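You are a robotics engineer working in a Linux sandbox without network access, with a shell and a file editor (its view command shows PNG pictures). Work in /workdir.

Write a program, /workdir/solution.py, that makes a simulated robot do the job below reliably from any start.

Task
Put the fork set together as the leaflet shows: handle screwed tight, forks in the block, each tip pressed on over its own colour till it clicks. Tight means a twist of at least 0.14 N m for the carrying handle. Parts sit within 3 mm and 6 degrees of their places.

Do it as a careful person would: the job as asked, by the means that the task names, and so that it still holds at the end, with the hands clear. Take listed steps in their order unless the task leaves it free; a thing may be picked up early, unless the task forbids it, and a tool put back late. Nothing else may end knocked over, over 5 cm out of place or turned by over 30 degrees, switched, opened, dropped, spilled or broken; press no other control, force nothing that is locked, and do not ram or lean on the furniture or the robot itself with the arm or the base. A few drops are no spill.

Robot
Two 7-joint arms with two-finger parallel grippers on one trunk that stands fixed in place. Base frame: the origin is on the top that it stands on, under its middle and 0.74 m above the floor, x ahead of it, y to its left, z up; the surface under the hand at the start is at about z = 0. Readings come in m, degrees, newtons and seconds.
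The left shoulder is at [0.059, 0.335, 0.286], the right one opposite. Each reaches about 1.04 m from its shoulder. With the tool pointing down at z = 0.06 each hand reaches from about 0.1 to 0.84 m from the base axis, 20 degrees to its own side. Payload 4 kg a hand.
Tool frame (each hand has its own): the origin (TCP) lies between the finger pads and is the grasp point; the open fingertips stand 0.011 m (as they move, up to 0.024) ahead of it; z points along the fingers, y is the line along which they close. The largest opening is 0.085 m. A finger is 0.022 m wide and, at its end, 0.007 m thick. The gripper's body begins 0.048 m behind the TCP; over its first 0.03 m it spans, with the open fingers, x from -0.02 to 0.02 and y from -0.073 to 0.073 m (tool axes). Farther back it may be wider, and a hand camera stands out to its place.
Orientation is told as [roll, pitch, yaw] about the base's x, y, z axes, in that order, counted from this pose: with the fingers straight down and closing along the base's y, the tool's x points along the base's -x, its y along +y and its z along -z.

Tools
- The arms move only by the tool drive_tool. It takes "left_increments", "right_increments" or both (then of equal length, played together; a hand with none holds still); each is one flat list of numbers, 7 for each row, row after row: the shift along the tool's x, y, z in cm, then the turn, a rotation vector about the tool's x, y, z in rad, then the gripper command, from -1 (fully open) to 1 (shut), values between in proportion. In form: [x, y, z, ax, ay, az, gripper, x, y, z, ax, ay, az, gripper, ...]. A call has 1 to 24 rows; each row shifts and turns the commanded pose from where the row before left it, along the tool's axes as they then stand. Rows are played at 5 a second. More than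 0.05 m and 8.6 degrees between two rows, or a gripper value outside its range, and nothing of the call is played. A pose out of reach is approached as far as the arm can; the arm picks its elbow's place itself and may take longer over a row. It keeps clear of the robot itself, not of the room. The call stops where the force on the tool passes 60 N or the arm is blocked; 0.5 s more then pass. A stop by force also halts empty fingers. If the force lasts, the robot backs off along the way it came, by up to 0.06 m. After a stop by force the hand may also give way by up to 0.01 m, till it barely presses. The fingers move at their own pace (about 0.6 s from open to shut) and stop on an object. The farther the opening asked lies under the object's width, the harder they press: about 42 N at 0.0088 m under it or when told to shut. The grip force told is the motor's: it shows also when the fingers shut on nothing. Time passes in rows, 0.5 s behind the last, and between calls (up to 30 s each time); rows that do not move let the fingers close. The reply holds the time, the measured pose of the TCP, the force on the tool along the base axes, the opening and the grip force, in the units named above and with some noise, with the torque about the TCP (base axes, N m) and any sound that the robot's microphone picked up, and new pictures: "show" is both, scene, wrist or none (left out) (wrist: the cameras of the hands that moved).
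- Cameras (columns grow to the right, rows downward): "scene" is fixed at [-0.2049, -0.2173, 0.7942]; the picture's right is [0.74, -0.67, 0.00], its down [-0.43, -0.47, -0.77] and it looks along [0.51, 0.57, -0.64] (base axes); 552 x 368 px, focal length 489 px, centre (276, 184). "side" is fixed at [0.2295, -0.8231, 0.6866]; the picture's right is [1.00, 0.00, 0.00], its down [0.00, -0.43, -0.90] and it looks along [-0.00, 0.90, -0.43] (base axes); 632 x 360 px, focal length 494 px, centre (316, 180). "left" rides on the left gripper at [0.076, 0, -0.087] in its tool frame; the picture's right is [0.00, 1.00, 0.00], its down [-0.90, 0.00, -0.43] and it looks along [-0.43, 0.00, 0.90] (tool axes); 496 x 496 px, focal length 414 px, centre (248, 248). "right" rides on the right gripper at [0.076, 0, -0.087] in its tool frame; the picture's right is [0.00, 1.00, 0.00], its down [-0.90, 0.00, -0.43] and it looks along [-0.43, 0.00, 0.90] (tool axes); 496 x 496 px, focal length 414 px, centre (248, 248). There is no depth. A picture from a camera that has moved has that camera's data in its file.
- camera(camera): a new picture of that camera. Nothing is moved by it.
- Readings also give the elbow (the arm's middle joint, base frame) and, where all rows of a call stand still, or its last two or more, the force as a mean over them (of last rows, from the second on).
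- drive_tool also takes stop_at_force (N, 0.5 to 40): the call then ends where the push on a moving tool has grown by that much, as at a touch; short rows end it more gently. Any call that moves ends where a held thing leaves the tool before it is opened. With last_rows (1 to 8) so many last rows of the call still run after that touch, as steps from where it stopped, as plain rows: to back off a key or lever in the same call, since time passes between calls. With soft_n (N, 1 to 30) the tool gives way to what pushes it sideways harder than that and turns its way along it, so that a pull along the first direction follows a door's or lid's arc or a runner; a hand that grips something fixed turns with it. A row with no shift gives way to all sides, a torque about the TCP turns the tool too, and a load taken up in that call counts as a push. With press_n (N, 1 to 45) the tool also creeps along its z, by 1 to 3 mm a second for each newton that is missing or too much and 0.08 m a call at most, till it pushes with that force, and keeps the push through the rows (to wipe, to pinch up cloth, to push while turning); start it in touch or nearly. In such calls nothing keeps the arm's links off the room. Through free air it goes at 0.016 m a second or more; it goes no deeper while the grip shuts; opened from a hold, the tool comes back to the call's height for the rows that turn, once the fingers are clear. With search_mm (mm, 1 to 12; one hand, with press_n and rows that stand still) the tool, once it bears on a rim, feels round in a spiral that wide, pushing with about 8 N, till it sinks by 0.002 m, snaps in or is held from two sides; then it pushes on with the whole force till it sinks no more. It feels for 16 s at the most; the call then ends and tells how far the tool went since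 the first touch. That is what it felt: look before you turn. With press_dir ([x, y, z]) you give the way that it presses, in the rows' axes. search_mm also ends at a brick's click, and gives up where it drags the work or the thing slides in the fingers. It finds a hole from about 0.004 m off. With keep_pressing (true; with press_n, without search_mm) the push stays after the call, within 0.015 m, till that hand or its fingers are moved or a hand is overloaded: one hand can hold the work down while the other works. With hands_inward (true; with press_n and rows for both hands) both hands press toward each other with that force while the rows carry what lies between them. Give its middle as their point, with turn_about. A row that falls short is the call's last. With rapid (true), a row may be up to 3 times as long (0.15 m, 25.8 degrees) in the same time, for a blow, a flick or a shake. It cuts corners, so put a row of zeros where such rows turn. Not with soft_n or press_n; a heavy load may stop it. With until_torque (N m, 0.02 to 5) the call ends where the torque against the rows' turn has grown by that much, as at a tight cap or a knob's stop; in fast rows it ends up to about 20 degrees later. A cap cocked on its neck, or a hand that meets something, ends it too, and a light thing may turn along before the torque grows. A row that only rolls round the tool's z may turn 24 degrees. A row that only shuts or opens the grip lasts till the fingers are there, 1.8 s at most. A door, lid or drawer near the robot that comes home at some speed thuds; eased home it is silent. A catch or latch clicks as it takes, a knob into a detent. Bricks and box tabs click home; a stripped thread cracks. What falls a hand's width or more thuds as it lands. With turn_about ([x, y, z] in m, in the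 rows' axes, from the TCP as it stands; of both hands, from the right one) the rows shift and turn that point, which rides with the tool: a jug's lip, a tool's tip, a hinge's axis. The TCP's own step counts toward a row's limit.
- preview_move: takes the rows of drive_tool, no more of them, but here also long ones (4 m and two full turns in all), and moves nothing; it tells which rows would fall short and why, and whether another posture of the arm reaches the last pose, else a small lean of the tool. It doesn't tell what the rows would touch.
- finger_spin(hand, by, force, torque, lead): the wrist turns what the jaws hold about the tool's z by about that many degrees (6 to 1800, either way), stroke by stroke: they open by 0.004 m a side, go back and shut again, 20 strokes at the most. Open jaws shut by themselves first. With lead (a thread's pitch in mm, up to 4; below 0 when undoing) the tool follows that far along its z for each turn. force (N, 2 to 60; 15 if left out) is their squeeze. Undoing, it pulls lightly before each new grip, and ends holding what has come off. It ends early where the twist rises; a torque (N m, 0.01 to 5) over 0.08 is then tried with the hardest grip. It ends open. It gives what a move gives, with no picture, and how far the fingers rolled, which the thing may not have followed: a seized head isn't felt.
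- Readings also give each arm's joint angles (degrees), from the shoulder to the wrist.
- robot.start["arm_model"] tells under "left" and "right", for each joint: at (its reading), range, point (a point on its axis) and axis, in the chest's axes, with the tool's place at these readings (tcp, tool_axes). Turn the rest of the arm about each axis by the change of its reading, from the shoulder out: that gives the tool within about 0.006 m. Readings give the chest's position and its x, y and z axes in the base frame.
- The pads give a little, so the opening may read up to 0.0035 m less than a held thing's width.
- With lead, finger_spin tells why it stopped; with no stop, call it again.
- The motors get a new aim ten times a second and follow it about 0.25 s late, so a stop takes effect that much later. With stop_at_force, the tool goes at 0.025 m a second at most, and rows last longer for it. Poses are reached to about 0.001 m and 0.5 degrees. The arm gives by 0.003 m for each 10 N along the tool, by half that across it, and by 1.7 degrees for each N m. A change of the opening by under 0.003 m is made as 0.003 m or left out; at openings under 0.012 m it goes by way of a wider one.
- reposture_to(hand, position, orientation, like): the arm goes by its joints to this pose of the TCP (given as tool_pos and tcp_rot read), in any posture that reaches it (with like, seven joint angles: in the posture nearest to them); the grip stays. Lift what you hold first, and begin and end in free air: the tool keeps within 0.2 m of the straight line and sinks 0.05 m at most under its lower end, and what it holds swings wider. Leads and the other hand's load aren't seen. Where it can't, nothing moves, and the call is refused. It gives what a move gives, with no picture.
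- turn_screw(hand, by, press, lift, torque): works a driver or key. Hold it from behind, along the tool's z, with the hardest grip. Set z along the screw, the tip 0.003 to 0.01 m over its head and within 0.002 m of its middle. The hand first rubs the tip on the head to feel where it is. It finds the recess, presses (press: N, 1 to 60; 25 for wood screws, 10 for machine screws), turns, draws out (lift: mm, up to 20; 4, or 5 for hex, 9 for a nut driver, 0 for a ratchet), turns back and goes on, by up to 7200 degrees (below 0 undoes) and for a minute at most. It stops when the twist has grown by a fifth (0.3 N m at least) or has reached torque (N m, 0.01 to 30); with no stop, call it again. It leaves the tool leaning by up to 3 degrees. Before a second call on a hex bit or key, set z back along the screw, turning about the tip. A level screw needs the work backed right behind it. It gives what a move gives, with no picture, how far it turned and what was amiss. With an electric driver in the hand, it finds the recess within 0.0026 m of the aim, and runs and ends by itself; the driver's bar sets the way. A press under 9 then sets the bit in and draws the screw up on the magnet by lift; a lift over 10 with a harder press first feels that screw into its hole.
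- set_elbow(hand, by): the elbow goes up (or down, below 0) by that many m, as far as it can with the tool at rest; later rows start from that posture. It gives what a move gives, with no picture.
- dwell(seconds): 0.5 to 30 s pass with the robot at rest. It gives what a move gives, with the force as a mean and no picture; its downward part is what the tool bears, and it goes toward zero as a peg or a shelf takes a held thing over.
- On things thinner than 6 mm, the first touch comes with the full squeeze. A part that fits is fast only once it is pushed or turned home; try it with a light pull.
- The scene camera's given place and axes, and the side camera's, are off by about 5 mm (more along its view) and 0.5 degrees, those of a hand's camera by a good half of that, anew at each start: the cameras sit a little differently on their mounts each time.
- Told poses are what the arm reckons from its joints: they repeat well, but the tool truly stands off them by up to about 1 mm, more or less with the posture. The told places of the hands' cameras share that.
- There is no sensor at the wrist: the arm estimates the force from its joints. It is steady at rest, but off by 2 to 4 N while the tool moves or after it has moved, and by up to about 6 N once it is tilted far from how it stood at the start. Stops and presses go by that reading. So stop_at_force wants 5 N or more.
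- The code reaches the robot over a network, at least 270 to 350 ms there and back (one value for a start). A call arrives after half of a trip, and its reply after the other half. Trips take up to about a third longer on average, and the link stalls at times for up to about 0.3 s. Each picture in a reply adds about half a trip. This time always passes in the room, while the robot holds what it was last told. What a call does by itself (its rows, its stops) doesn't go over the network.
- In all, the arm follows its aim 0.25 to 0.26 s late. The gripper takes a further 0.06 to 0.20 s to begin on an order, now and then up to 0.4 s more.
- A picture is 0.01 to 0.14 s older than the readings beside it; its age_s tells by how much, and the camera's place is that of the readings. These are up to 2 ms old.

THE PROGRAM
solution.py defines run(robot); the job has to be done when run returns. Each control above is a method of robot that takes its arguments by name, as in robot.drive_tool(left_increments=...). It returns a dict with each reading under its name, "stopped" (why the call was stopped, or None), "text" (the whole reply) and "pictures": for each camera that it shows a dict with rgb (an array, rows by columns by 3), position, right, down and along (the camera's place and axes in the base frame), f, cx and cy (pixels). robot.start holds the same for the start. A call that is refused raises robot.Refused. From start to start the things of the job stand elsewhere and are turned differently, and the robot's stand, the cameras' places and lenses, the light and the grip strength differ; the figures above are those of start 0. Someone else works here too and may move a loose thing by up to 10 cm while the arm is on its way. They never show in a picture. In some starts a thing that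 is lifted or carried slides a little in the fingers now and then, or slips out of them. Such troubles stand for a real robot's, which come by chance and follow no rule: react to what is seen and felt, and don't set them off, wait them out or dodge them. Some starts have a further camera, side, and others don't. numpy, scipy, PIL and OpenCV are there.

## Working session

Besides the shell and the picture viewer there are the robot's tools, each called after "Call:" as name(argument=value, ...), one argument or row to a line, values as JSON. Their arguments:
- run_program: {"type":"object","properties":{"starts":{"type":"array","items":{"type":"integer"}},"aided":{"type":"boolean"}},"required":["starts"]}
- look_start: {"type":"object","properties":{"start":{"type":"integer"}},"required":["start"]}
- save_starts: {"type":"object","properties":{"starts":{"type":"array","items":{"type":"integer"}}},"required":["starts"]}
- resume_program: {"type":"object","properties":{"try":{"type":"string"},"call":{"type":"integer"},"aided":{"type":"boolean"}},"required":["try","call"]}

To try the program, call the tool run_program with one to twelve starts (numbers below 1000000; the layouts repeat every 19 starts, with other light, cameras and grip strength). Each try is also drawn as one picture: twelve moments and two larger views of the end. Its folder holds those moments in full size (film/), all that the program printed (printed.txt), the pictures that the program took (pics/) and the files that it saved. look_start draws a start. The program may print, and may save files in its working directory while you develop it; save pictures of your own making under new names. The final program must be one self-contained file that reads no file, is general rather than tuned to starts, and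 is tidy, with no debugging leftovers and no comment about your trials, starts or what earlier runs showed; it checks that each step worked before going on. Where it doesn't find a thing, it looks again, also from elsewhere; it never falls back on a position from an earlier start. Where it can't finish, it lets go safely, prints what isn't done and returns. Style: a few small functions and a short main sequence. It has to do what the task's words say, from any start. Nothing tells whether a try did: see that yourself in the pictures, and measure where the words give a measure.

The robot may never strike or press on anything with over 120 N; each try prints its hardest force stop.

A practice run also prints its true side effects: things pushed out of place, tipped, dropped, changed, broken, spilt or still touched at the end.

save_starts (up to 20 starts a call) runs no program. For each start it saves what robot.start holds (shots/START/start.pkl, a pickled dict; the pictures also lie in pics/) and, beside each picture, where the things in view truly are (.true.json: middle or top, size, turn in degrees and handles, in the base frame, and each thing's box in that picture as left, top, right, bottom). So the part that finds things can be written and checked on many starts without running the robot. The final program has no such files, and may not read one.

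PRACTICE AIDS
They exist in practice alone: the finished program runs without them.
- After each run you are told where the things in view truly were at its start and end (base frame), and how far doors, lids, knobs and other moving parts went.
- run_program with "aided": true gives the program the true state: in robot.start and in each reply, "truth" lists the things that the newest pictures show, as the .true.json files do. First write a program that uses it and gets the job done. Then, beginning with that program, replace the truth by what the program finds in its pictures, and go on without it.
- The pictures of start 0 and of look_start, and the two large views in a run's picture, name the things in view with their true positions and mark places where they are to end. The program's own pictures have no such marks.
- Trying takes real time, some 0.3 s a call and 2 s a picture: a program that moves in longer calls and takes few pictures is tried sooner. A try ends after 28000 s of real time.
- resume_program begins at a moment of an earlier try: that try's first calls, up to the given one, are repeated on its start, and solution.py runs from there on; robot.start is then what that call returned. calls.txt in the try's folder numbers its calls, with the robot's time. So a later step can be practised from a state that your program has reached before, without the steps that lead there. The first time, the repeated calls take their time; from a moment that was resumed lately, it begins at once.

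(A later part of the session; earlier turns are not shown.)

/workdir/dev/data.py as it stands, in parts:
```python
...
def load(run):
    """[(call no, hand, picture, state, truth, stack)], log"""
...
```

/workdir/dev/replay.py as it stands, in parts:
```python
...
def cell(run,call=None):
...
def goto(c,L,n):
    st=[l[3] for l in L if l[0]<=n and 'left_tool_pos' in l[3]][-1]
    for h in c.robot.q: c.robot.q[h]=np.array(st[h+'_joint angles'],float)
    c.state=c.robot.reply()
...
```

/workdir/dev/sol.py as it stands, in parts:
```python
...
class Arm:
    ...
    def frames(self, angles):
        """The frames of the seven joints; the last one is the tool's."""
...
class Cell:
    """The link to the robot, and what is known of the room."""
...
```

```bash
cd /workdir; cat src/e_job.py; cat dev/build.sh dev/hook.py
```

```text
# ---------------------------------------------------------------- finding things

def scan(cell, tilt):
    """Pictures of the whole work space from high up, as far to the left as the table proves to reach."""
    views = []
    for y, x in product((0.28, 0.48, 0.68, 0.03, -0.23, -0.49), (0.22, 0.46)):
        with suppress(Trouble):
            views.append(cell.look(cell.arms[y < 0], (x, min(y, cell.edges[Y] - 0.05), 0), 0.46, tilt))
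            cell.floor.add(views[-1])
            cell.edges = np.maximum(cell.edges, cell.floor.extent() - 0.012)
    return views


def close_ups(cell, arm, point, span, tilts):
    """Pictures of a point from different sides."""
    views = []
    for tilt in tilts:
        views.append(cell.look(arm, point, span, tilt, unlike=views))
    return views


def survey(cell):
    """Finds the block, the leaflets and the loose parts."""
    for tilt in (0, 15, 30):
        cell.views += scan(cell, tilt)
        if find_block(cell.views):
            break
    else:
        raise Trouble("the block is not in sight")
    cell.block, cell.colours = find_block(cell.views)
    for arm in cell.arms[::-1]:
        for _ in range(3):
            cell.views += close_ups(cell, arm, cell.block[:3, 3], 0.31, (0, 30, 30))
            if calibrate(arm, cell.views, cell.block, cell.colours):
                break
        else:
            raise Trouble("the block's dots are not seen well")
    cell.block, cell.floor = arm.block, Floor(cell.views)
    cell.fixtures = []
    for foot, side in product(cell.floor.leaflets(), (0, 1)):
        ridge = foot @ turn(Y, LEAFLET_LEAN) @ shift(z=LEAFLET_LENGTH) @ turn(Y, -side * LEAFLET_LEAN)
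        cell.fixtures.append((ridge, (0, -LEAFLET_WIDTH / 2, -LEAFLET_LENGTH), (0.05, LEAFLET_WIDTH / 2, 0), 0))
    for kind in (HANDLE, FORK, *TIPS.values()):
        cell.loose += find(cell.views, kind)[:len(HOLES) if kind is FORK else 1]


def review(cell):
    """Takes the survey's pictures again, follows the block and forgets the parts that are gone.

    Gives the pictures, and the same with only what is new in them.
    """
    views, news = [], []
    for earlier in cell.views:
        with suppress(Trouble):
            views.append(cell.shoot(earlier.arm, earlier.tool[None]))
            news.append(views[-1].since(earlier))
    rough, _ = find_block(views) or (cell.block, None)
    for arm in cell.arms:
        if calibrate(arm, views, rough, cell.colours):
            cell.block = arm.block
    cell.loose = [part for part in cell.loose if support(views, part) > 0.45]
    return views, news


def examine(cell, view, part):
    """A part that a picture seems to show, as it proves to lie when seen from close by; None if it isn't one."""
    eye = view.pose[:3, 3]
    sight = np.linspace(eye, part.middle, 100)
    on_block = sight[distance(sight, cell.block, *BLOCK[0], 0) == 0]
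    if len(on_block):
        part = part.at(shift(*on_block[0] - part.middle) @ part.pose)
    with suppress(Trouble):
        views = close_ups(cell, view.arm, part.middle, *((0.3, [30] * 4) if part.is_long else (0.22, [45] * 4)))
        part = (settle if part.is_long else orient)(views, triangulate(views, part, eye))
        if support(views, part) > 0.5 and np.mean([agreement(view, part) for view in views]) > 0.3:
            return part
    return None


def search(cell, kind, views, news):
    """A loose part of a kind: first among what is new in some pictures, then on the table, also from other sides."""
    for pictures in chain([news, views], (scan(cell, tilt) for tilt in (15, 30))):
        sightings = [(view, part) for view in pictures for part in spot(view, kind)]
        for sighting in sorted(sightings, key=lambda sighting: -support(pictures, sighting[1]))[:3]:
            part = examine(cell, *sighting)
            if part and (pictures is news or part.middle[Z] < kind.middle[Z] + 0.004):
                return part
    raise Trouble(f"no loose {kind.name} is in sight")


def laid_out(cell, kind):
    """The loose part of a kind that lies farthest to the right."""
    parts = [part for part in cell.loose if part.name == kind.name]
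    if not parts:
        raise Trouble(f"no loose {kind.name} has been seen")
    return min(parts, key=lambda part: part.middle[Y])


# ---------------------------------------------------------------- taking and placing

SPINS = turn(Z, np.arange(0, 360, 10))


def grips(part, anyhow):
    """Tool poses in a part's frame and their costs, the best first: to set it in its place, or to move it anyhow."""
    heights, leans, depths = part.grips
    skews = [0] if part.is_long else range(-24, 25, 12)
    if anyhow:
        heights, leans = (*heights, heights[0] - 0.003), (120, *range(0, 120, 15), *range(135, 181, 15))
    height, lean, side, depth, skew = combinations(heights, leans, (1, -1), depths, skews)
    costs = (np.abs(height - heights[0]) + depth - depths[0]) * 60 + np.abs(lean - leans[0]) / 60 + np.abs(skew) / 12
    poses = shift(z=height) @ turn(X, skew) @ turn(Y, lean * side) @ DOWN @ shift(z=-depth)
    overlap = (FINGERTIP - depth) * np.sin(np.radians(lean)) + 0.011 * np.abs(np.cos(np.radians(lean)))
    found = [(costs[k], poses[k]) for k in np.argsort(costs) if overlap[k] > 0.0029 and (lean[k] % 180 or side[k] > 0)]
    by_its_ends = 1, shift(z=heights[0]) @ turn(X, 90) @ shift(z=-depths[0])
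    return found + [by_its_ends] * (anyhow and not part.is_long)


def taking(grasps):
    return np.stack([grasps @ shift(z=-0.06), grasps, shift(z=0.02) @ grasps @ shift(z=-0.02)], 1)


def placing(seats, lead):
    return np.stack([shift(z=lead + 0.014) @ seats, seats, seats @ shift(z=-0.05)], 1)


def fingertips(grasps, part):
    points = lattice(*finger_boxes(part.width + SPARE)[0][:2], 0.004)
    return carry(grasps, np.vstack([points, points * (1, -1, 1)]))


def clutter(cell, part, grasps):
    """How much the fingertips would come down on something other than bare table, or where they were stopped before."""
    points = fingertips(grasps, part)
    lowest = np.where(cell.floor.room(points) > 0, 1, points[..., Z]).min(1)
    snagged = sum(norm(points - snag, axis=2).min(1) < 0.006 for snag in cell.snags)
    return 2 * (lowest < 0.012) + 0.5 * (lowest < 0.032) + 2 * snagged


def options(cell, arm, part, place):
    """The grasps with which an arm can take a part, and set it in a place if one is given, and their costs."""
    planner, found, best = cell.planner(arm, alone=True), [], np.inf
    planner.hand, planner.load = hand_spheres(part.width + SPARE), NO_LOAD
    for cost, grip in grips(part, place is None):
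        cost, grasps = cost + 3 * (place is None), part.pose @ SPINS @ grip
        grasps = grasps[(grasps[:, Z, Z] < -0.4) & (np.abs(grasps[:, Z, Y]) < 0.55) & (cost < best)]
        grasps = grasps[np.isfinite(planner.costs(taking(grasps)))]
        if len(grasps):
            first, second = (0, 0) if place is None else np.sort(
                planner.costs(placing(arm.block @ place @ SPINS @ grip, part.lead)))[:2]
            costs = cost + min(second, first + 1) + clutter(cell, part, grasps) + np.abs(grasps[:, Z, Y])
            found += zip(costs, grasps)
            best = min(best, np.min(costs + planner.costs(taking(grasps))))
    return best, [(cost, grasp) for cost, grasp in found if np.isfinite(cost)]


def reach_for(cell, part, place):
    """Takes a hand over a part: for a grip that leads to its place, or else for one that gets it into the open.

    Gives the arm, the grasp, and the place if the grip leads there.
    """
    ways = [(*options(cell, arm, part, aim), arm, aim) for arm, aim in product(cell.arms, (place, None))]
    for _, found, arm, aim in sorted(ways, key=lambda way: way[0] + 0.3 * way[2].parked):
        if found:
            with suppress(Trouble):
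                cell.park(cell.other(arm))
                costs, grasps = map(np.array, zip(*found))
                arm.opening = part.width + SPARE
                return arm, cell.travel(arm, taking(grasps), costs)[1], aim
    raise Trouble(f"the {part.name} can't be gripped where it lies")


def pick_up(cell, part, place):
    """Picks up a part; gives the arm, and the place if the grip leads there."""
    cell.loose = [other for other in cell.loose if other.name != part.name or norm(other.middle - part.middle) > 0.02]
    arm, grasp, place = reach_for(cell, part, place)
    view = cell.snap(arm)
    seen = fit([view], part, LEVEL)
    if likeness(view, seen) + agreement(view, seen) < 0.45 or norm(seen.middle - part.middle) > 0.01:
        raise Trouble(f"the {part.name} has moved")
    _, grasp, lifted = taking(seen.pose @ inv(part.pose) @ grasp[None])[0]
    arm.go(grasp @ shift(z=-0.03))
    if arm.feel(grasp, 9) > 0.005:
        cell.snags += list(carry(arm.pose, [(0, side * (arm.opening / 2 + 0.003), 0.02) for side in (1, -1)]))
        arm.go(grasp @ shift(z=-0.04))
        raise Trouble(f"something is in the way of the fingers at the {part.name}")
    arm.jaws(0)
    arm.held = between_pads(part.at(inv(arm.pose) @ seen.pose))
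    arm.go(lifted)
    if abs(arm.reading("finger_gap") - part.width) > 0.003:
        raise Trouble(f"the {part.name} is not in the hand as it should be")
    return arm, place


def between_pads(held):
    """A held part as the shut jaws set it: in their middle, and square to them."""
    x, _, z = held.middle
    by_its_ends = round(held.pose[Y, Z])
    lean = 90 if by_its_ends else bearing(held.pose[X, Z], held.pose[Z, Z])
    return held.centred(shift(x, 0, z) @ turn(Z, 90 * by_its_ends) @ turn(Y, lean))


def lay_down(cell, arm, place):
    """Lays what a hand holds on bare table, if it can so that the next grip leads to its place."""
    held = arm.held
    x, y, yaw = RANDOM.uniform((0.1, -0.35, 0), (0.6, 0.35, 360), (2000, 3)).T
    pitch = RANDOM.choice((90, -90) if held.is_long else (0, 90, -90, 180), len(x))
    rests = held.centred(shift(x, y + cell.block[Y, 3], held.radius) @ turn(Z, yaw) @ turn(Y, pitch)).pose
    room = cell.floor.room(carry(rests, np.vstack([piece.axis for piece in held.pieces]))).min(1)
    rests, costs = rests[room > 0.025], (np.abs(pitch) / 30 - 40 * np.minimum(room, 0.05))[room > 0.025]
    plans = placing(shift(z=0.012) @ rests @ inv(held.pose), 0.02)
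    best = np.argsort(costs + np.maximum(cell.planner(arm).costs(plans), 1), kind="stable")[:20]
    onward = [min(6, *(options(cell, other, held.at(rest), place)[0] for other in cell.arms)) for rest in rests[best]]
    _, seat, _ = cell.travel(arm, plans[best], costs[best] + onward)
    arm.feel(shift(z=-0.02) @ seat)
    arm.release()


def insert(cell, arm, place):
    """Lowers what a hand holds into its place, feeling for the way in if it has slid, and lets go."""
    held = arm.held
    above, seat, _ = cell.travel(arm, placing(arm.block @ place @ SPINS @ inv(held.pose), held.lead))
    for swing in turn(Y, (0, 2, -2, 4, -4, 6, -6) if held.name == FORK.name else [0]):
        arm.go(above @ swing)
        arm.feel(shift(z=-0.008) @ seat @ swing)
        if held.name != FORK.name and arm.pose[Z, 3] - seat[Z, 3] > held.lead / 2:
            arm.play([np.zeros(6)] * 3, press_n=10, search_mm=7, press_dir=(-arm.pose[Z, :3]).tolist())
        arm.check_hold()
        if arm.pose[Z, 3] - seat[Z, 3] < held.lead / 2:
            return arm.release()
        arm.go(above @ swing)
    raise Trouble(f"the {held.name} does not go into its place")


def bring(cell, part, place):
    """Takes a part to its place."""
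    arm, place = pick_up(cell, part, place)
    if place is None:
        raise Trouble(f"the {part.name} has to be laid down and gripped anew")
    insert(cell, arm, place)


def clear_hands(cell, place=None):
    """Puts down what the hands hold and takes them out of the way."""
    for arm in sorted(cell.arms, key=lambda arm: arm.parked):
        with suppress(Trouble):
            arm.check_hold()
            if arm.held:
                lay_down(cell, arm, place)
        with suppress(Trouble):
            if not arm.held:
                cell.park(arm)
                arm.jaws(WIDE)


# ---------------------------------------------------------------- fastening

def over(cell, part, opening, heights):
    """Takes a hand straight over a part's place; gives the arm and its poses at some heights over the part's top."""
    plans = part.pose @ SPINS[:, None] @ shift(z=part.top + np.array(heights)) @ DOWN
    arm = min(cell.arms, key=lambda arm: cell.planner(arm, alone=True).costs(arm.block @ plans).min() + arm.parked)
    cell.park(cell.other(arm))
    arm.opening = opening
    return arm, cell.travel(arm, arm.block @ plans, np.abs(arm.solve(arm.block @ plans[:, 0])[:, 6]) / 400)


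def touch(cell, part, forces=()):
    """Feels with shut fingers how much too high a part stands in its place; None if it isn't there.

    If forces are given, it presses with one after the other till the part clicks.
    """
    arm, (above, near) = over(cell, part, 0, (FINGERTIP + 0.035, FINGERTIP + 0.005))
    arm.feel(shift(z=-0.017) @ near)
    height = arm.pose[Z, 3] - near[Z, 3] + 0.005
    for force in forces:
        if abs(height) < 0.005 and "snap" not in cell.heard:
            arm.play([np.zeros(6)] * 8, press_n=force)
    arm.go(above)
    return height if height > -0.007 else None


def screw_tight(cell, handle):
    arm, (above, on) = over(cell, handle, 0.055, (0.046, 0.003))
    arm.go(on)
    for _ in range(4):
        stopped = cell.call("finger_spin", hand=arm.name, by=720, lead=1, torque=0.2)["stopped"]
        if stopped:
            break
    arm.jaws(0.055)
    arm.follow([shift(z=0.05) @ arm.pose])
    if "torque" not in str(stopped):
        raise Trouble("the handle has not come tight")


def check_seated(cell, fork):
    height = touch(cell, fork)
    if height is None or abs(height) > 0.004:
        raise Trouble("the fork does not stand in its hole")


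def press_home(cell, tip):
    if touch(cell, tip, (35, 45)) is None or "snap" not in cell.heard:
        raise Trouble(f"the {tip.name} has not clicked home")


# ---------------------------------------------------------------- the job

def steps(colours):
    """The leaflet's steps in their order: what each is called, its kind of part, its place and how it is fastened."""
    yield "the handle", HANDLE, shift(z=0.004), screw_tight
    for hole in (2, 1, 0, 3, 4, 5):
        yield f"the fork at the {colours[hole]} dot", FORK, shift(y=HOLES[hole]), check_seated
    for y, colour in zip(HOLES, colours):
        yield f"the {colour} tip", TIPS[colour], shift(0, y, 0.086), press_home


def install(cell, kind, place, fasten):
    """Does one step; after a mishap it looks how things stand and tries again. Tells whether the step is done."""
    before, goal, mishaps, cell.heard = cell.fitted, kind.at(place), [], ""
    while all(mishaps.count(mishap) < 3 for mishap in mishaps) and not any(arm.held for arm in cell.arms):
        try:
            pictures = review(cell) if mishaps else None
            if not mishaps or touch(cell, goal) is None:
                cell.fitted = before
                bring(cell, search(cell, kind, *pictures) if mishaps else laid_out(cell, kind), place)
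            cell.fitted = [*before, goal]
            fasten(cell, goal)
            return True
        except Trouble as trouble:
            print(f"Mishap: {trouble}.")
            mishaps.append(str(trouble))
            clear_hands(cell, place)
    return False


def run(robot):
    cell = Cell(robot)
    try:
        survey(cell)
    except Trouble as trouble:
        print(f"Nothing is done: {trouble}.")
        return
    to_do = list(steps(cell.colours))
    while to_do and install(cell, *to_do[0][1:]):
        del to_do[0]
    clear_hands(cell)
    print(f"Not done: {', '.join(step[0] for step in to_do)}." if to_do else "The fork set is put together.")
#!/bin/bash
# dev/build.sh [scenario.py]  -> solution.py with dev hook;  dev/build.sh final -> clean
cd /workdir; cat src/?_*.py > dev/sol.py
if [ "$1" = final ]; then cp dev/sol.py solution.py; else cat dev/sol.py dev/hook.py $1 > solution.py; fi


# ================================================================ DEV HOOK
import pickle as _pk, time as _tm, traceback as _tb, sys as _sys
np.set_printoptions(precision=4, suppress=True, linewidth=190)
_LOG = []
class _Proxy:
    def __init__(s, robot):
        s._r = robot; s.start = robot.start; s.Refused = robot.Refused; s.n = 0
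        if 'arm_model' not in s.start: s.start['arm_model'] = _pk.load(open('/workdir/shots/0/start.pkl', 'rb'))['arm_model']
        s._keep('start', {}, robot.start)
    def _keep(s, name, k, r):
        r = dict(r); r['pictures'] = {c: {a: b for a, b in p.items() if a != 'rgb'} for c, p in (r.get('pictures') or {}).items()}
        stack = '/'.join(f.name for f in _tb.extract_stack() if f.name[0] not in '<_' and f.filename == __file__ and f.name not in ('run', 'call', 'play', 'f'))
        _LOG.append((s.n, name, k, r, stack))
    def __getattr__(s, name):
        def f(**k):
            s.n += 1
            try: r = getattr(s._r, name)(**k)
            except s.Refused as e: print(f'  [{s.n}] REFUSED', name, e); raise
            s._keep(name, k, r)
            if r.get('stopped') and 'as much as was asked' not in r['stopped'] or r.get('heard'):
                print(f'  [{s.n} t={r.get("t")}] {_LOG[-1][4]} STOP', r.get('stopped'), 'HEARD', r.get('heard'))
            return r
        return f
def _wrap(owner, name):
    def deco(g):
        old = owner[name] if isinstance(owner, dict) else getattr(owner, name)
        def _new(*a, **k): return g(old, *a, **k)
        if isinstance(owner, dict): owner[name] = _new
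        else: setattr(owner, name, _new)
    return deco
@_wrap(Arm, 'follow')
def _follow(old, arm, poses, *a, **k):
    way = [arm.pose]
    for p in poses: way += line(way[-1], p)
    q = arm.trace(arm.angles, way)[-1]; ok = old(arm, poses, *a, **k)
    d = norm(arm.frames(q)[2][:3, 3] - arm.frames(arm.angles)[2][:3, 3]); e = norm(step_between(arm.pose, poses[-1])[:3])
    if ok and (d > 0.03 or e > 0.007) and 'touch/go' not in _LOG[-1][4]: print(f'  [{len(_LOG)-1}] DEVIATES {_LOG[-1][4]} elbow {d*1e3:.0f} tcp {e*1e3:.1f}', q.round(), arm.angles.round())
    return ok
_NAMES = {'handle': ('carrying handle', .055), 'fork': ('dipping fork', -.0175), **{c + ' tip': (c + ' fork tip', .009) for c in TIPS}}
def _truth(part):
    tr = next((l[3].get('truth') for l in _LOG[::-1] if l[1] == 'camera'), None)
    name, z = _NAMES[part.name]; c = carry(part.pose, [(0, 0, z)])[0]
    ts = [t for t in tr or [] if t['name'] == name]
    return (min(ts, key=lambda t: norm(t['centre'] - c)), c) if ts else (None, c)
def _tag(cell=None): return f'[{len(_LOG)-1} t={next(l[3]["t"] for l in _LOG[::-1] if "t" in l[3]):.0f}]'
def _err(p):
    t, c = _truth(p)
    return f"{p.name} {c.round(3)} tilt {np.degrees(np.arccos(np.clip(p.pose[2, 2], -1, 1))):.0f}" + (f" err {((c - t['centre']) * 1e3).round(1)} tilt {t['tilt']}" if t else '')
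@_wrap(globals(), 'fit')
def _fit(old, views, *a, **k):
    p = old(views, *a, **k)
    if _sys._getframe(2).f_code.co_name == 'pick_up' and views[0]: print(_tag(), 'hover', _err(p), f'like {likeness(views[0], p):.2f} ag {agreement(views[0], p):.2f} moved {norm(p.middle - a[0].middle) * 1e3:.1f}')
    return p
@_wrap(globals(), 'pick_up')
def _pick(old, cell, *a, **k):
    arm, place = old(cell, *a, **k); held = arm.held
    print(_tag(), 'fetched', held.name, arm.name, 'lean', round(np.degrees(np.arctan2(held.pose[0, 2], -held.pose[2, 2]))), 'roll', round(np.degrees(np.arcsin(arm.pose[2, 1]))), 'gap', arm.reading('finger_gap'))
    return arm, place
@_wrap(globals(), 'examine')
def _examine(old, cell, view, part):
    p = old(cell, view, part); print(_tag(), 'EXAMINE', part.name, part.middle.round(3), '->', p and _err(p)); return p
@_wrap(globals(), 'touch')
def _touch(old, cell, part, *a):
    h = old(cell, part, *a); print(_tag(), 'touch', part.name, h and round(h * 1e3, 1)); return h
@_wrap(globals(), 'calibrate')
def _calib(old, arm, *a):
    ok = old(arm, *a); print(_tag(), 'block', arm.name, ok, ok and arm.block[:3, 3]); return ok
@_wrap(globals(), 'survey')
def _survey(old, cell):
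    old(cell); print(_tag(), 'SURVEY', len(cell.loose), [(f[0][:2, 3] - cell.block[:2, 3]).round(2) for f in cell.fixtures[::2]])
@_wrap(Arm, 'feel')
def _feel(old, arm, pose, *a):
    left = old(arm, pose, *a); who = _sys._getframe(2).f_code.co_name
    if who in ('insert', 'lay_down'): print('   ', who, round(left * 1e3 - 8, 1))
    return left
@_wrap(Planner, 'choose')
def _choose(old, pl, *a):
    try: return old(pl, *a)
    except Trouble: print(_tag(), 'NOWAY', pl.arm.name, '/'.join(f.name for f in _tb.extract_stack()[-7:] if f.name[0] != '_')); raise
@_wrap(globals(), 'clear_hands')
def _clear(old, *a):
    _pk.dump(_LOG, open('log.pkl', 'wb')); old(*a)
_run = run
def run(robot):
    t0 = _tm.process_time(); _LOG.clear(); out = _sys.stdout
    if type(robot).__name__ != 'Fake': _sys.stdout = open('dbg.txt', 'w', buffering=1)
    try:
        globals().get('_scenario', _run)(_Proxy(robot))
    except Exception:
        print(_tb.format_exc())
    print('cpu', round(_tm.process_time() - t0), 'MB', __import__('resource').getrusage(0).ru_maxrss // 1024, 'calls', len(_LOG), 'pics', sum(l[1] == 'camera' for l in _LOG))
    _pk.dump(_LOG, open('log.pkl', 'wb'))
    _sys.stdout = out
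```

```bash
cd /workdir; cat dev/replay.py dev/odd.py; ls dev; cat runs/020_start54/dbg.txt | sed -n 1,200p | cut -c1-220 | grep -n -B4 -A6 "upper arm"
```

```text
# the cell as the survey of a logged run leaves it, on the kinematic stand-in
import sys; sys.path[:0]=['/workdir/dev']
import sol as S, data, fake, numpy as np
def cell(run,call=None):
    c,V,L=data.views(run,S); sv=[v for v in V if 'survey' in v.stack]
    scan,close=S.scan,S.close_ups
    def _scan(c,t):
        vs=[v for v in sv if 'scan' in v.stack]
        for v in vs: c.floor.add(v); c.edges=np.maximum(c.edges,c.floor.extent()-.012)
        return vs
    S.scan=_scan; S.close_ups=lambda c,a,*r:[v for v in sv if 'close_ups' in v.stack and v.arm is a]
    try: S.survey(c)
    finally: S.scan,S.close_ups=scan,close
    c.robot=r=fake.Fake(int(run.split('start')[1])%19); r.K={h:fake.Kin(L[0][3],h) for h in r.K}
    goto(c,L,call or sv[-1].n); return c,V,L
def goto(c,L,n):
    st=[l[3] for l in L if l[0]<=n and 'left_tool_pos' in l[3]][-1]
    for h in c.robot.q: c.robot.q[h]=np.array(st[h+'_joint angles'],float)
    c.state=c.robot.reply()
NAMES={'handle':('carrying handle',.055),'fork':('dipping fork',-.0175),**{c+' tip':(c+' fork tip',.009) for c in S.TIPS}}
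def missing(c,V):
    T=data.truths([v for v in V if 'survey' in v.stack]); names={n:k for k,(n,_) in NAMES.items()}
    hit=lambda t,p:p.name==names[t['name']] and S.norm(S.carry(p.pose,[(0,0,NAMES[p.name][1])])[0]-t['centre'])<.01
    T=[t for t in T if t['name'] in names]
    return [t for t in T if not any(hit(t,p) for p in c.loose)],[p for p in c.loose if not any(hit(t,p) for t in T)]
# print only the unusual lines of dbg.txt
import sys,re,glob,numpy as np
import os
for d in sorted(d for d in glob.glob(f'/workdir/runs/{sys.argv[1]}*') if os.path.exists(d+'/dbg.txt')):
    print('==',d.split('/')[-1]); last=''; nb=0
    for l in open(d+'/dbg.txt'):
        l=l.rstrip(); nums=lambda s:np.array([float(x) for x in re.findall(r'-?\d+\.?\d*',s)])
        if 'fetched' in l: last=l; continue
        if ' hover ' in l:
            last=''; v=nums(l.split('like')[1])
            if v[0]+v[1]>.9 and v[2]<5 and ('err' not in l or np.abs(nums(l.split('err')[1])[:3]).max()<(4 if 'fork' in l else 2)): continue
        elif l.startswith('    insert') and abs(nums(l)[0])<4: continue
        elif ' touch ' in l and ('None' in l or abs(nums(l)[-1])<2.5): continue
        elif ' block ' in l and 'True' in l: continue
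        elif 'SURVEY 13' in l and l.count('array')==2: continue
        elif 'HEARD snap' in l or 'the twist at' in l or not l.strip() or l.startswith('  File') or 'Traceback' in l: continue
        if last and 'The fork set' not in l: print(last)
        last=''
        print(re.sub(r'  +',' ',l).replace('; the commanded pose is now the measured one','').replace('install/','')[:170])
base0.py
build.sh
calls.py
data.py
dry.py
e1.py
e2.py
e3.py
e4.py
e5.py
e6.py
e7.py
fake.py
fallen.py
hook.py
kin0.py
layouts.py
leaflets.json
m1.py
m2.py
m3.py
m4.py
m5.py
masks.py
mont.py
odd.py
plan_test.py
pt.sh
replay.py
s_drop.py
s_hand.py
s_hover.py
sol.py
sol_old.py
story.py
stuck.py
summ.py
summ.txt
summ2.py
t1.py
t_agree.py
t_find.py
t_floor.py
t_hover.py
t_leaf.py
t_map.py
t_orient.py
t_regrip.py
t_search.py
t_since.py
t_survey.py
why.py
x0.py
72-[802 t=1817] fetched blue tip right lean 0 roll 0 gap 0.0166
73-  [804 t=1820.1] install/bring/insert/travel/jaws STOP None HEARD thud
74-[805 t=1822] DROPPED blue tip [0.24 0.16 0.16]
75-Mishap: the blue tip has left the hand.
76:  [812 t=1837.8] install/review/shoot/travel/reposture STOP stopped (left hand): the arm was blocked (upper arm on something outside); the commanded pose is now the measured one HEARD None
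77-[812 t=1838] NOWAY left install/review/shoot/travel
78-[883 t=1971] block left True [ 0.3058 -0.0646  0.1501]
79-[883 t=1971] block right True [ 0.3062 -0.0648  0.1498]
80-[886 t=1980] touch blue tip None
81-[907 t=2038] EXAMINE blue tip [-0.097  0.223  0.009] -> blue tip [-0.099  0.228  0.007] tilt 90 err [-0.6  0.  -0.6] tilt 90
82-[912 t=2052] hover blue tip [-0.099  0.228  0.007] tilt 90 err [-1.1 -0.2 -0.6] tilt 90 like 1.00 ag 0.78 moved 0.5
```

```bash
cd /workdir; cat dev/dry.py dev/pt.sh dev/data.py; grep -l "upper arm\|forearm\|on something" runs/*/dbg.txt; grep -h "on something" runs/*/dbg.txt | cut -c1-250
```

```text
import sys,os; sys.path[:0]=['/workdir/dev','/workdir']; import fake, solution; os.chdir('/tmp'); solution.run(fake.Fake(int(sys.argv[1])))
cd /workdir; dev/build.sh; export OMP_NUM_THREADS=1; echo $@ | tr ' ' '\n' | xargs -P2 -n1 python dev/plan_test.py 2>&1 | grep -v "^  " | sort -ns | sed "s,f:,,g; s,  no free way,,g" | head -45
import pickle,glob,cv2,numpy as np,sys
sys.path[:0]=['/workdir/dev']
np.set_printoptions(precision=3,suppress=True,linewidth=190)
def load(run):
    """[(call no, hand, picture, state, truth, stack)], log"""
    d=glob.glob(f'/workdir/runs/{run}')[0]; L=pickle.load(open(d+'/log.pkl','rb'))
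    files=sorted([f for f in glob.glob(d+'/pics/*.png') if '/000_' not in f],key=lambda f:int(f.split('/')[-1].split('_')[0])); out=[]; st=None
    for n,name,k,r,stack in L:
        if name=='camera':
            p=dict(r['pictures'][k['camera']]); f=files[len(out)]; assert k['camera'] in f
            p['rgb']=cv2.imread(f)[:,:,::-1].copy(); p['file']=f; out.append((n,k['camera'],p,st,r.get('truth'),stack))
        elif 'left_tool_pos' in r: st=r
    return out,L
def grid(ims,cols,size,out='/workdir/view/a.jpg'):
    ims=[cv2.resize(i,(size,int(size*i.shape[0]/i.shape[1])),interpolation=cv2.INTER_AREA if size<i.shape[1] else cv2.INTER_CUBIC) for i in ims]
    while len(ims)%cols: ims.append(ims[0]*0)
    cv2.imwrite(out,np.vstack([np.hstack(ims[i:i+cols]) for i in range(0,len(ims),cols)])[:,:,::-1],[1,92])
def views(run,S):
    D,L=load(run)
    class R: start=L[0][3]
    c=S.Cell(R); V=[]
    for n,h,p,st,tr,stack in D:
        c.state=st; v=S.View(p,c.arms[h=='right']); v.rgb=p['rgb']; v.truth=tr; v.stack=stack; v.n=n; v.file=p['file']; V.append(v)
    return c,V,L
def truths(V):
    return list({(t['name'],tuple(t['centre'])):t for v in V for t in v.truth or []}.values())
def ready(run,S):
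    """views with calibrated mounts"""
    c,V,L=views(run,S); c.block,c.colours=S.find_block([v for v in V if 'survey' in v.stack])
    for a in c.arms: S.calibrate(a,[v for v in V if 'survey' in v.stack or 'measure' in v.stack],c.block,c.colours)
    return c,V,L
def draw(S,v,parts,at,half=60,size=360,gain=True):
    """crop round a point with outlines"""
    cx,cy=v.project(np.array([at]))[0]; k=size/(2*half)
    M=np.array([[k,0,size/2-k*cx],[0,k,size/2-k*cy]]); im=cv2.warpAffine(v.rgb,M,(size,size),flags=cv2.INTER_CUBIC)
    if gain: im=np.clip((im/255.)**0.7*300,0,255).astype(np.uint8)
    for p,col in zip(parts,[(255,255,0),(0,255,255),(255,0,255)]*20):
        for h in [q.hull for q in p.pieces]:
            for x,y in v.project(v.rim(S.carry(p.pose,h),50))@M[:,:2].T+M[:,2]: cv2.circle(im,(int(round(x)),int(round(y))),1,col,-1)
    return im
runs/020_start54/dbg.txt
  [812 t=1837.8] install/review/shoot/travel/reposture STOP stopped (left hand): the arm was blocked (upper arm on something outside); the commanded pose is now the measured one HEARD None
```

```bash
cd /workdir; cat src/?_*.py > dev/sol.py; cat > /tmp/a.py <<'E'
import sys; sys.path[:0]=['/workdir/dev']
import sol as S, data, replay, numpy as np
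c,V,L=replay.cell('020_start54',811)
print('edges',c.edges,'block',c.block[:3,3],'shoulder',c.arms[0].shoulder,c.arms[0].lengths)
for l in L[0:30]+L[806:816]:
    r=l[3]
    if 'left_tool_pos' in r:
        replay.goto(c,L,l[0]); a=c.arms[0]
        print(l[0],l[1],l[4][-30:],np.array(r['left_joint angles']),np.array(r['left_elbow']),a.frames(a.angles)[5][:3,3],np.array(r['left_tool_pos']), l[2].get('like') and np.round(l[2].get('like')))
print(L[812][3]['text'])
E
python /tmp/a.py; cat runs/020_start54/printed.txt | tail; ls runs/020_start54
```

```text
edges [0.635 0.443] block [ 0.306 -0.065  0.15 ] shoulder [0.058 0.335 0.286] [0.421 0.314 0.31 ]
0 start  [-15.4   4.4 -30.5  97.2   2.3  79.1 164.6] [0.086 0.344 0.706] [0.382 0.255 0.646] [0.382 0.255 0.337] None
1 drive_tool /look/shoot/park/travel/follow [-15.4   4.4 -30.5  97.2   2.3  79.1 164.6] [0.086 0.344 0.706] [0.382 0.255 0.646] [0.382 0.255 0.337] None
2 drive_tool /scan/look/shoot/travel/follow [-10.3   6.4 -33.3  95.5   3.6  79.3 156.5] [0.102 0.344 0.704] [0.382 0.215 0.646] [0.382 0.215 0.336] None
3 reposture_to an/look/shoot/travel/reposture [-32.3 -40.3   1.5 124.  -17.6  87.2  62.9] [-0.173  0.189  0.607] [0.091 0.356 0.641] [0.185 0.3   0.351] [-31. -41.   0. 124. -18.  87.  60.]
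4 drive_tool /scan/look/shoot/travel/follow [-32.4 -40.5   0.8 123.7 -17.4  87.3  62.6] [-0.173  0.188  0.606] [0.091 0.353 0.643] [0.185 0.3   0.353] None
5 drive_tool survey/scan/look/shoot/snap [-32.4 -40.5   0.8 123.7 -17.4  87.3  62.6] [-0.173  0.188  0.606] [0.091 0.353 0.643] [0.185 0.3   0.353] None
7 drive_tool /scan/look/shoot/travel/follow [-32.4 -40.5   0.8 123.7 -17.4  87.3  62.6] [-0.173  0.188  0.606] [0.091 0.353 0.643] [0.185 0.3   0.353] None
8 reposture_to an/look/shoot/travel/reposture [-16.9 -37.3   1.7 122.4 -17.   69.7  29.9] [-0.186  0.261  0.621] [0.114 0.353 0.648] [0.266 0.309 0.382] [-19. -37.  -0. 122. -18.  70.  30.]
9 drive_tool /scan/look/shoot/travel/follow [ -6.   -4.9  -0.3 106.5 -13.4  62.1  40.1] [0.024 0.332 0.705] [0.331 0.356 0.642] [0.425 0.301 0.352] None
10 drive_tool survey/scan/look/shoot/snap [ -6.   -4.9  -0.3 106.5 -13.4  62.   39.9] [0.024 0.332 0.705] [0.331 0.356 0.642] [0.425 0.301 0.352] None
12 drive_tool /scan/look/shoot/travel/follow [ -1.9 -32.7   4.3 120.2  -1.5  82.8  67.4] [-0.167  0.328  0.64 ] [0.146 0.352 0.654] [0.2   0.337 0.349] None
13 drive_tool survey/scan/look/shoot/snap [ -1.9 -32.7   4.3 120.2  -1.5  82.8  67.4] [-0.167  0.328  0.64 ] [0.146 0.352 0.654] [0.2   0.337 0.349] None
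15 drive_tool /scan/look/shoot/travel/follow [ -1.9 -32.7   4.3 120.2  -1.5  82.8  67.4] [-0.167  0.328  0.64 ] [0.146 0.352 0.654] [0.2   0.337 0.349] None
16 reposture_to an/look/shoot/travel/reposture [  6.9  -4.9  -2.5 110.2   4.1  65.  -36.9] [0.024 0.34  0.705] [0.323 0.284 0.622] [0.378 0.296 0.318] [ 12.  -5.   1. 110.   5.  65. -39.]
17 drive_tool /scan/look/shoot/travel/follow [  4.5  -1.5  -3.3 103.3  17.5  66.3 -58.4] [0.049 0.336 0.706] [0.353 0.288 0.642] [0.43  0.364 0.352] None
18 drive_tool survey/scan/look/shoot/snap [  4.5  -1.5  -3.2 103.4  17.5  66.2 -58.4] [0.049 0.336 0.706] [0.353 0.289 0.641] [0.43  0.364 0.352] None
20 drive_tool /scan/look/shoot/travel/follow [   9.6   -8.7   -4.9  109.8   13.8   93.4 -135.4] [-0.003  0.346  0.702] [0.295 0.264 0.641] [0.24  0.357 0.351] None
21 drive_tool survey/scan/look/shoot/snap [   9.5   -8.7   -4.9  109.8   13.8   93.5 -135.4] [-0.002  0.346  0.702] [0.295 0.264 0.641] [0.241 0.357 0.351] None
23 drive_tool /scan/look/shoot/travel/follow [  8.4   8.5  -4.8  92.5  21.5  78.9 -92.3] [0.122 0.326 0.702] [0.42  0.249 0.642] [0.449 0.353 0.352] None
24 drive_tool survey/scan/look/shoot/snap [  8.4   8.4  -4.8  92.6  21.5  78.9 -92.3] [0.121 0.326 0.702] [0.42  0.249 0.642] [0.449 0.353 0.352] None
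26 drive_tool /scan/look/shoot/travel/follow [  8.4   8.5  -4.8  92.6  21.5  78.9 -92.3] [0.121 0.326 0.702] [0.42  0.249 0.642] [0.449 0.353 0.352] None
27 reposture_to an/look/shoot/travel/reposture [ 63.5  -0.1 -24.2 102.1  21.1  78.2 -92. ] [0.064 0.336 0.707] [0.069 0.028 0.641] [0.179 0.029 0.352] [ 88.  -0.   0. 102.  21.  78. -92.]
28 drive_tool /scan/look/shoot/travel/follow [ 62.9  -0.8 -23.8 102.6  20.4  77.4 -91.1] [0.061 0.34  0.707] [0.073 0.033 0.642] [0.18  0.031 0.351] None
29 drive_tool survey/scan/look/shoot/snap [ 63.   -0.8 -23.8 102.6  20.4  77.4 -91.1] [0.061 0.34  0.707] [0.072 0.033 0.642] [0.18  0.031 0.351] None
806 drive_tool clear_hands/park/travel/follow [12.7 -1.3 13.6 91.5  0.3 89.6 45.9] [0.053 0.337 0.707] [0.368 0.336 0.705] [0.368 0.336 0.396] None
807 reposture_to ar_hands/park/travel/reposture [12.7 -1.3 13.6 91.5  0.3 89.6 45.9] [0.053 0.337 0.707] [0.368 0.336 0.705] [0.368 0.336 0.396] [-45.  -1.  -0.  91.  -0.  90. -45.]
808 drive_tool clear_hands/park/travel/follow [12.7 -1.3 13.6 91.5  0.3 89.6 45.9] [0.053 0.337 0.707] [0.368 0.336 0.705] [0.368 0.336 0.396] None
809 drive_tool install/clear_hands/jaws [12.7 -1.3 13.6 91.5  0.3 89.6 45.9] [0.053 0.337 0.707] [0.368 0.336 0.705] [0.368 0.336 0.396] None
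810 drive_tool install/clear_hands/jaws [12.7 -1.3 13.6 91.5  0.3 89.6 45.9] [0.053 0.337 0.707] [0.368 0.336 0.705] [0.368 0.336 0.396] None
811 drive_tool all/review/shoot/travel/follow [12.7 -1.3 13.6 91.5  0.3 89.6 45.9] [0.053 0.337 0.707] [0.368 0.336 0.705] [0.368 0.336 0.396] None
812 reposture_to /review/shoot/travel/reposture [ 32.  -12.1   5.   93.1  10.4  87.6  21.5] [-0.012  0.381  0.697] [0.262 0.234 0.746] [0.339 0.252 0.447] [ -4. -49.   1.  97. -38.  85.  41.]
813 drive_tool all/review/shoot/travel/follow [ 20.5  -6.1  23.3 107.2 -10.   61.4  36.1] [0.023 0.35  0.704] [0.33  0.356 0.642] [0.425 0.301 0.352] None
814 drive_tool install/review/shoot/snap [ 20.5  -6.1  23.3 107.2  -9.9  61.4  36.1] [0.023 0.35  0.704] [0.33  0.356 0.642] [0.425 0.301 0.352] None
t: 1837.8
left_tool_pos: [0.3387, 0.2515, 0.4471]
left_tcp_rot: [-12.9, 7.1, 131.3]
left_wrist_force: [0.9, 0.7, -0.9]
left_torque: [-0.04, 0.34, 0.0]
left_finger_gap: 0.0848
left_gripper_force: 0.0
left_joint angles: [32.0, -12.1, 5.0, 93.1, 10.4, 87.6, 21.5]
left_elbow: [-0.0122, 0.381, 0.697]
right_tool_pos: [0.281, -0.5532, 0.3953]
right_tcp_rot: [0.2, -0.3, 89.8]
right_wrist_force: [-0.2, 0.4, 1.0]
right_torque: [0.02, -0.03, 0.02]
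right_finger_gap: 0.0851
right_gripper_force: 0.0
right_joint angles: [-37.2, 0.0, 8.4, 90.3, -0.1, 90.0, -44.6]
right_elbow: [0.0568, -0.335, 0.7072]
the left upper arm leant on something, up to 37 N
chest position: [-0.0002, 0.0, 0.2857]
chest axes: [[1.0, 0.0, 0.0002], [0.0, 1.0, 0.0004], [-0.0002, -0.0004, 1.0]]
hardest press of base, trunk or arm so far: 36 N
stops so far: 1
stopped (left hand): the arm was blocked (upper arm on something outside); the commanded pose is now the measured one
calls.txt
dbg.txt
film
film.png
log.pkl
pics
printed.txt
solution.py
```

```bash
cd /workdir; cat > dev/t_repost.py <<'E'
import sys,glob,pickle; sys.path[:0]=['/workdir/dev']
import sol as S, numpy as np
np.set_printoptions(precision=2,suppress=True,linewidth=200)
rows=[]
for f in sorted(sum([glob.glob(f'runs/{r}_*/log.pkl') for r in sys.argv[1:]],[])):
    L=pickle.load(open(f,'rb'))
    class R: start=L[0][3]
    c=S.Cell(R); prev=L[0][3]
    for n,name,k,r,stack in L:
        if name=='reposture_to':
            a=c.arms[k['hand']=='right']; h=k['hand']
            like=np.array(k['like']); e=a.frames(like*a.signs)[3][:3,3]; got=np.array(r[h+'_elbow'])
            rows.append((np.linalg.norm(e-got),f.split('/')[1],n,h,np.array(prev[h+'_joint angles']).round(),like.round(),np.array(r[h+'_joint angles']).round(),e,got,stack[-50:-17],r['t']-prev['t']))
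        if 'left_tool_pos' in r: prev=r
d=np.array([r[0] for r in rows]); print(len(d),np.percentile(d,[50,90,99,100]),(d>.03).sum())
for r in sorted(rows,key=lambda r:-r[0])[:25]: print(f'{r[0]:.3f}',*r[1:-1],round(r[-1],1))
j2=np.array([r[5][1] for r in rows]); print(np.histogram(j2,[-90,-60,-50,-45,-40,-30,-10,10,90]))
E
python dev/t_repost.py 016 017 018 019 020; grep -h REFUSED runs/01[6-9]*/dbg.txt runs/020*/dbg.txt | cut -c1-300 | sed 's/\[[0-9]*\]//' | sort | uniq -c
```

```text
1376 [0.   0.01 0.02 0.29] 1
0.292 020_start54 812 left [13. -1. 14. 92.  0. 90. 46.] [ -4. -49.   1.  97. -38.  85.  41.] [ 32. -12.   5.  93.  10.  88.  22.] [-0.26  0.32  0.56] [-0.01  0.38  0.7 ] install/review/shoot 2.7
0.018 018_start2 38 right [-10.  13.  -6.  87. -19.  82.  98.] [-83. -10.  -0. 111. -19.  88. 116.] [-77. -10.   4. 111. -18.  87. 114.] [ 0.06 -0.26  0.7 ] [ 0.04 -0.26  0.7 ] survey/scan/look/shoot 3.9
0.017 018_start2 123 right [-10.  13.  -6.  87. -19.  82.  98.] [-84. -10.  -0. 111. -19.  88. 116.] [-78. -10.   5. 111. -19.  87. 115.] [ 0.06 -0.26  0.7 ] [ 0.04 -0.26  0.7 ] install/review/shoot 4.0
0.017 020_start54 1049 left [ -1. -30.   4. 112. -15.  88.  88.] [-28. -41.   0. 124. -17.  86.  57.] [-24. -40.   2. 124. -15.  85.  55.] [-0.18  0.21  0.6 ] [-0.19  0.22  0.61] install/review/shoot 2.5
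0.017 020_start49 1392 left [ 62.  37.  -1.  98.  -8.  69. -14.] [90. 41.  0. 94. 12. 73. 65.] [88. 40. -3. 95. 14. 72. 62.] [0.06 0.06 0.61] [0.08 0.06 0.61] arch/examine/close_ups/look/shoot 4.9
0.016 020_start54 904 right [ 93.  36.  -2.  92. -12.  49.  30.] [ 89.  32.  -0.  78. -19.  67. 130.] [ 86.  32.  -5.  79. -17.  66. 129.] [ 0.06 -0.11  0.64] [ 0.08 -0.11  0.64] arch/examine/close_ups/look/shoot 6.0
0.016 019_start18 44 right [-11.   8.  -4.  94. -20.  76.  86.] [-83. -10.  -0. 111. -19.  88. 115.] [-78. -10.   4. 111. -18.  87. 114.] [ 0.06 -0.26  0.7 ] [ 0.04 -0.26  0.7 ] survey/scan/look/shoot 4.0
0.016 020_start45 807 right [ -8.   8.  -1.  94. -21.  76.  87.] [-83. -10.  -0. 111. -19.  88. 115.] [-78. -10.   4. 111. -18.  87. 114.] [ 0.06 -0.26  0.7 ] [ 0.04 -0.26  0.7 ] install/review/shoot 4.2
0.016 020_start49 980 right [-13.   8.  -7.  93. -20.  76.  86.] [-83. -11.  -0. 111. -19.  88. 115.] [-78. -10.   4. 111. -18.  87. 114.] [ 0.06 -0.26  0.7 ] [ 0.04 -0.26  0.7 ] install/review/shoot 4.0
0.016 020_start56 388 right [-19.   8. -14.  93. -19.  76.  85.] [-83. -10.  -0. 111. -19.  88. 115.] [-78. -10.   4. 111. -18.  87. 114.] [ 0.06 -0.26  0.7 ] [ 0.04 -0.26  0.7 ] install/review/shoot 3.7
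0.016 020_start49 1350 right [ -9.   8.  -2.  93. -20.  77.  86.] [-83. -11.  -0. 111. -19.  88. 115.] [-78. -10.   4. 111. -18.  87. 114.] [ 0.06 -0.26  0.7 ] [ 0.04 -0.26  0.7 ] install/review/shoot 4.0
0.016 020_start45 42 right [-12.   8.  -6.  93. -20.  76.  86.] [-83. -10.  -0. 111. -19.  88. 115.] [-78. -10.   4. 111. -18.  87. 114.] [ 0.06 -0.26  0.7 ] [ 0.04 -0.26  0.7 ] survey/scan/look/shoot 4.0
0.016 020_start38 913 right [-11.   8.  -5.  93. -20.  77.  86.] [-83. -11.  -0. 111. -19.  88. 115.] [-78. -10.   4. 111. -18.  87. 114.] [ 0.05 -0.26  0.7 ] [ 0.04 -0.26  0.7 ] install/review/shoot 4.0
0.016 020_start38 1019 right [ -7.   8.   1.  94. -21.  77.  87.] [-83. -11.  -0. 111. -19.  88. 115.] [-78. -10.   4. 111. -18.  87. 114.] [ 0.05 -0.26  0.7 ] [ 0.04 -0.26  0.7 ] install/review/shoot 4.2
0.016 020_start38 446 right [ -4.   7.   4.  94. -22.  77.  88.] [-83. -11.  -0. 111. -19.  88. 115.] [-78. -10.   4. 111. -18.  87. 114.] [ 0.05 -0.26  0.7 ] [ 0.04 -0.26  0.7 ] install/review/shoot 4.4
0.016 020_start38 1146 right [ -9.   8.  -2.  94. -21.  77.  86.] [-83. -11.  -0. 111. -19.  88. 115.] [-78. -10.   4. 111. -18.  87. 114.] [ 0.05 -0.26  0.7 ] [ 0.04 -0.26  0.7 ] install/review/shoot 4.1
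0.016 020_start38 558 right [-12.   8.  -5.  93. -20.  77.  86.] [-83. -11.  -0. 111. -19.  88. 115.] [-78. -10.   4. 111. -18.  87. 113.] [ 0.05 -0.26  0.7 ] [ 0.04 -0.26  0.7 ] install/review/shoot 3.9
0.016 020_start40 1535 left [  69.   42.  -12.  128.   34.   71. -134.] [ 78.  32.   0. 134.  25.  62. 118.] [ 75.  32.  -3. 135.  26.  61. 115.] [0.11 0.12 0.64] [0.12 0.12 0.64] arch/examine/close_ups/look/shoot 13.6
0.015 018_start3 67 left [ 88.  38.  11. 107.   8.  51.  35.] [ 15.  44.   0.  91. -66.  86. 137.] [ 12.  44.  -4.  91. -64.  84. 136.] [0.35 0.26 0.59] [0.35 0.27 0.59] install/bring/insert 8.5
0.015 020_start38 355 right [-12.   8.  -6.  93. -20.  77.  86.] [-83. -11.  -0. 111. -19.  88. 115.] [-78. -10.   4. 111. -18.  87. 114.] [ 0.05 -0.26  0.7 ] [ 0.04 -0.26  0.7 ] install/review/shoot 3.9
0.015 018_start7 38 right [ -8.  13.  -3.  87. -20.  83.  98.] [-83. -10.  -0. 111. -19.  88. 115.] [-78. -10.   4. 111. -18.  87. 114.] [ 0.06 -0.26  0.7 ] [ 0.04 -0.26  0.7 ] survey/scan/look/shoot 4.2
0.015 020_start40 134 right [-14.   8.  -7.  94. -20.  76.  86.] [-83. -10.  -0. 111. -19.  88. 115.] [-78. -10.   4. 110. -18.  87. 114.] [ 0.06 -0.26  0.7 ] [ 0.04 -0.26  0.7 ] install/review/shoot 4.0
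0.015 020_start45 1021 right [ -8.   8.  -1.  94. -21.  77.  87.] [-83. -10.  -0. 111. -19.  88. 115.] [-78. -10.   4. 111. -18.  88. 114.] [ 0.06 -0.26  0.7 ] [ 0.04 -0.26  0.7 ] install/review/shoot 4.1
0.015 020_start45 1134 right [ -7.   8.  -0.  94. -21.  77.  87.] [-83. -10.  -0. 111. -19.  88. 115.] [-78. -10.   4. 111. -18.  87. 114.] [ 0.06 -0.26  0.7 ] [ 0.04 -0.26  0.7 ] install/review/shoot 4.3
0.015 020_start45 1247 right [ -1.   7.   7.  94. -22.  77.  88.] [-83. -10.  -0. 111. -19.  88. 115.] [-78. -10.   4. 111. -18.  87. 114.] [ 0.06 -0.26  0.7 ] [ 0.04 -0.26  0.7 ] install/review/shoot 4.5
(array([  0,   0,   1,   8,  21, 134, 712, 500]), array([-90, -60, -50, -45, -40, -30, -10,  10,  90]))
      1    REFUSED reposture_to it found no way there; nothing moved
```

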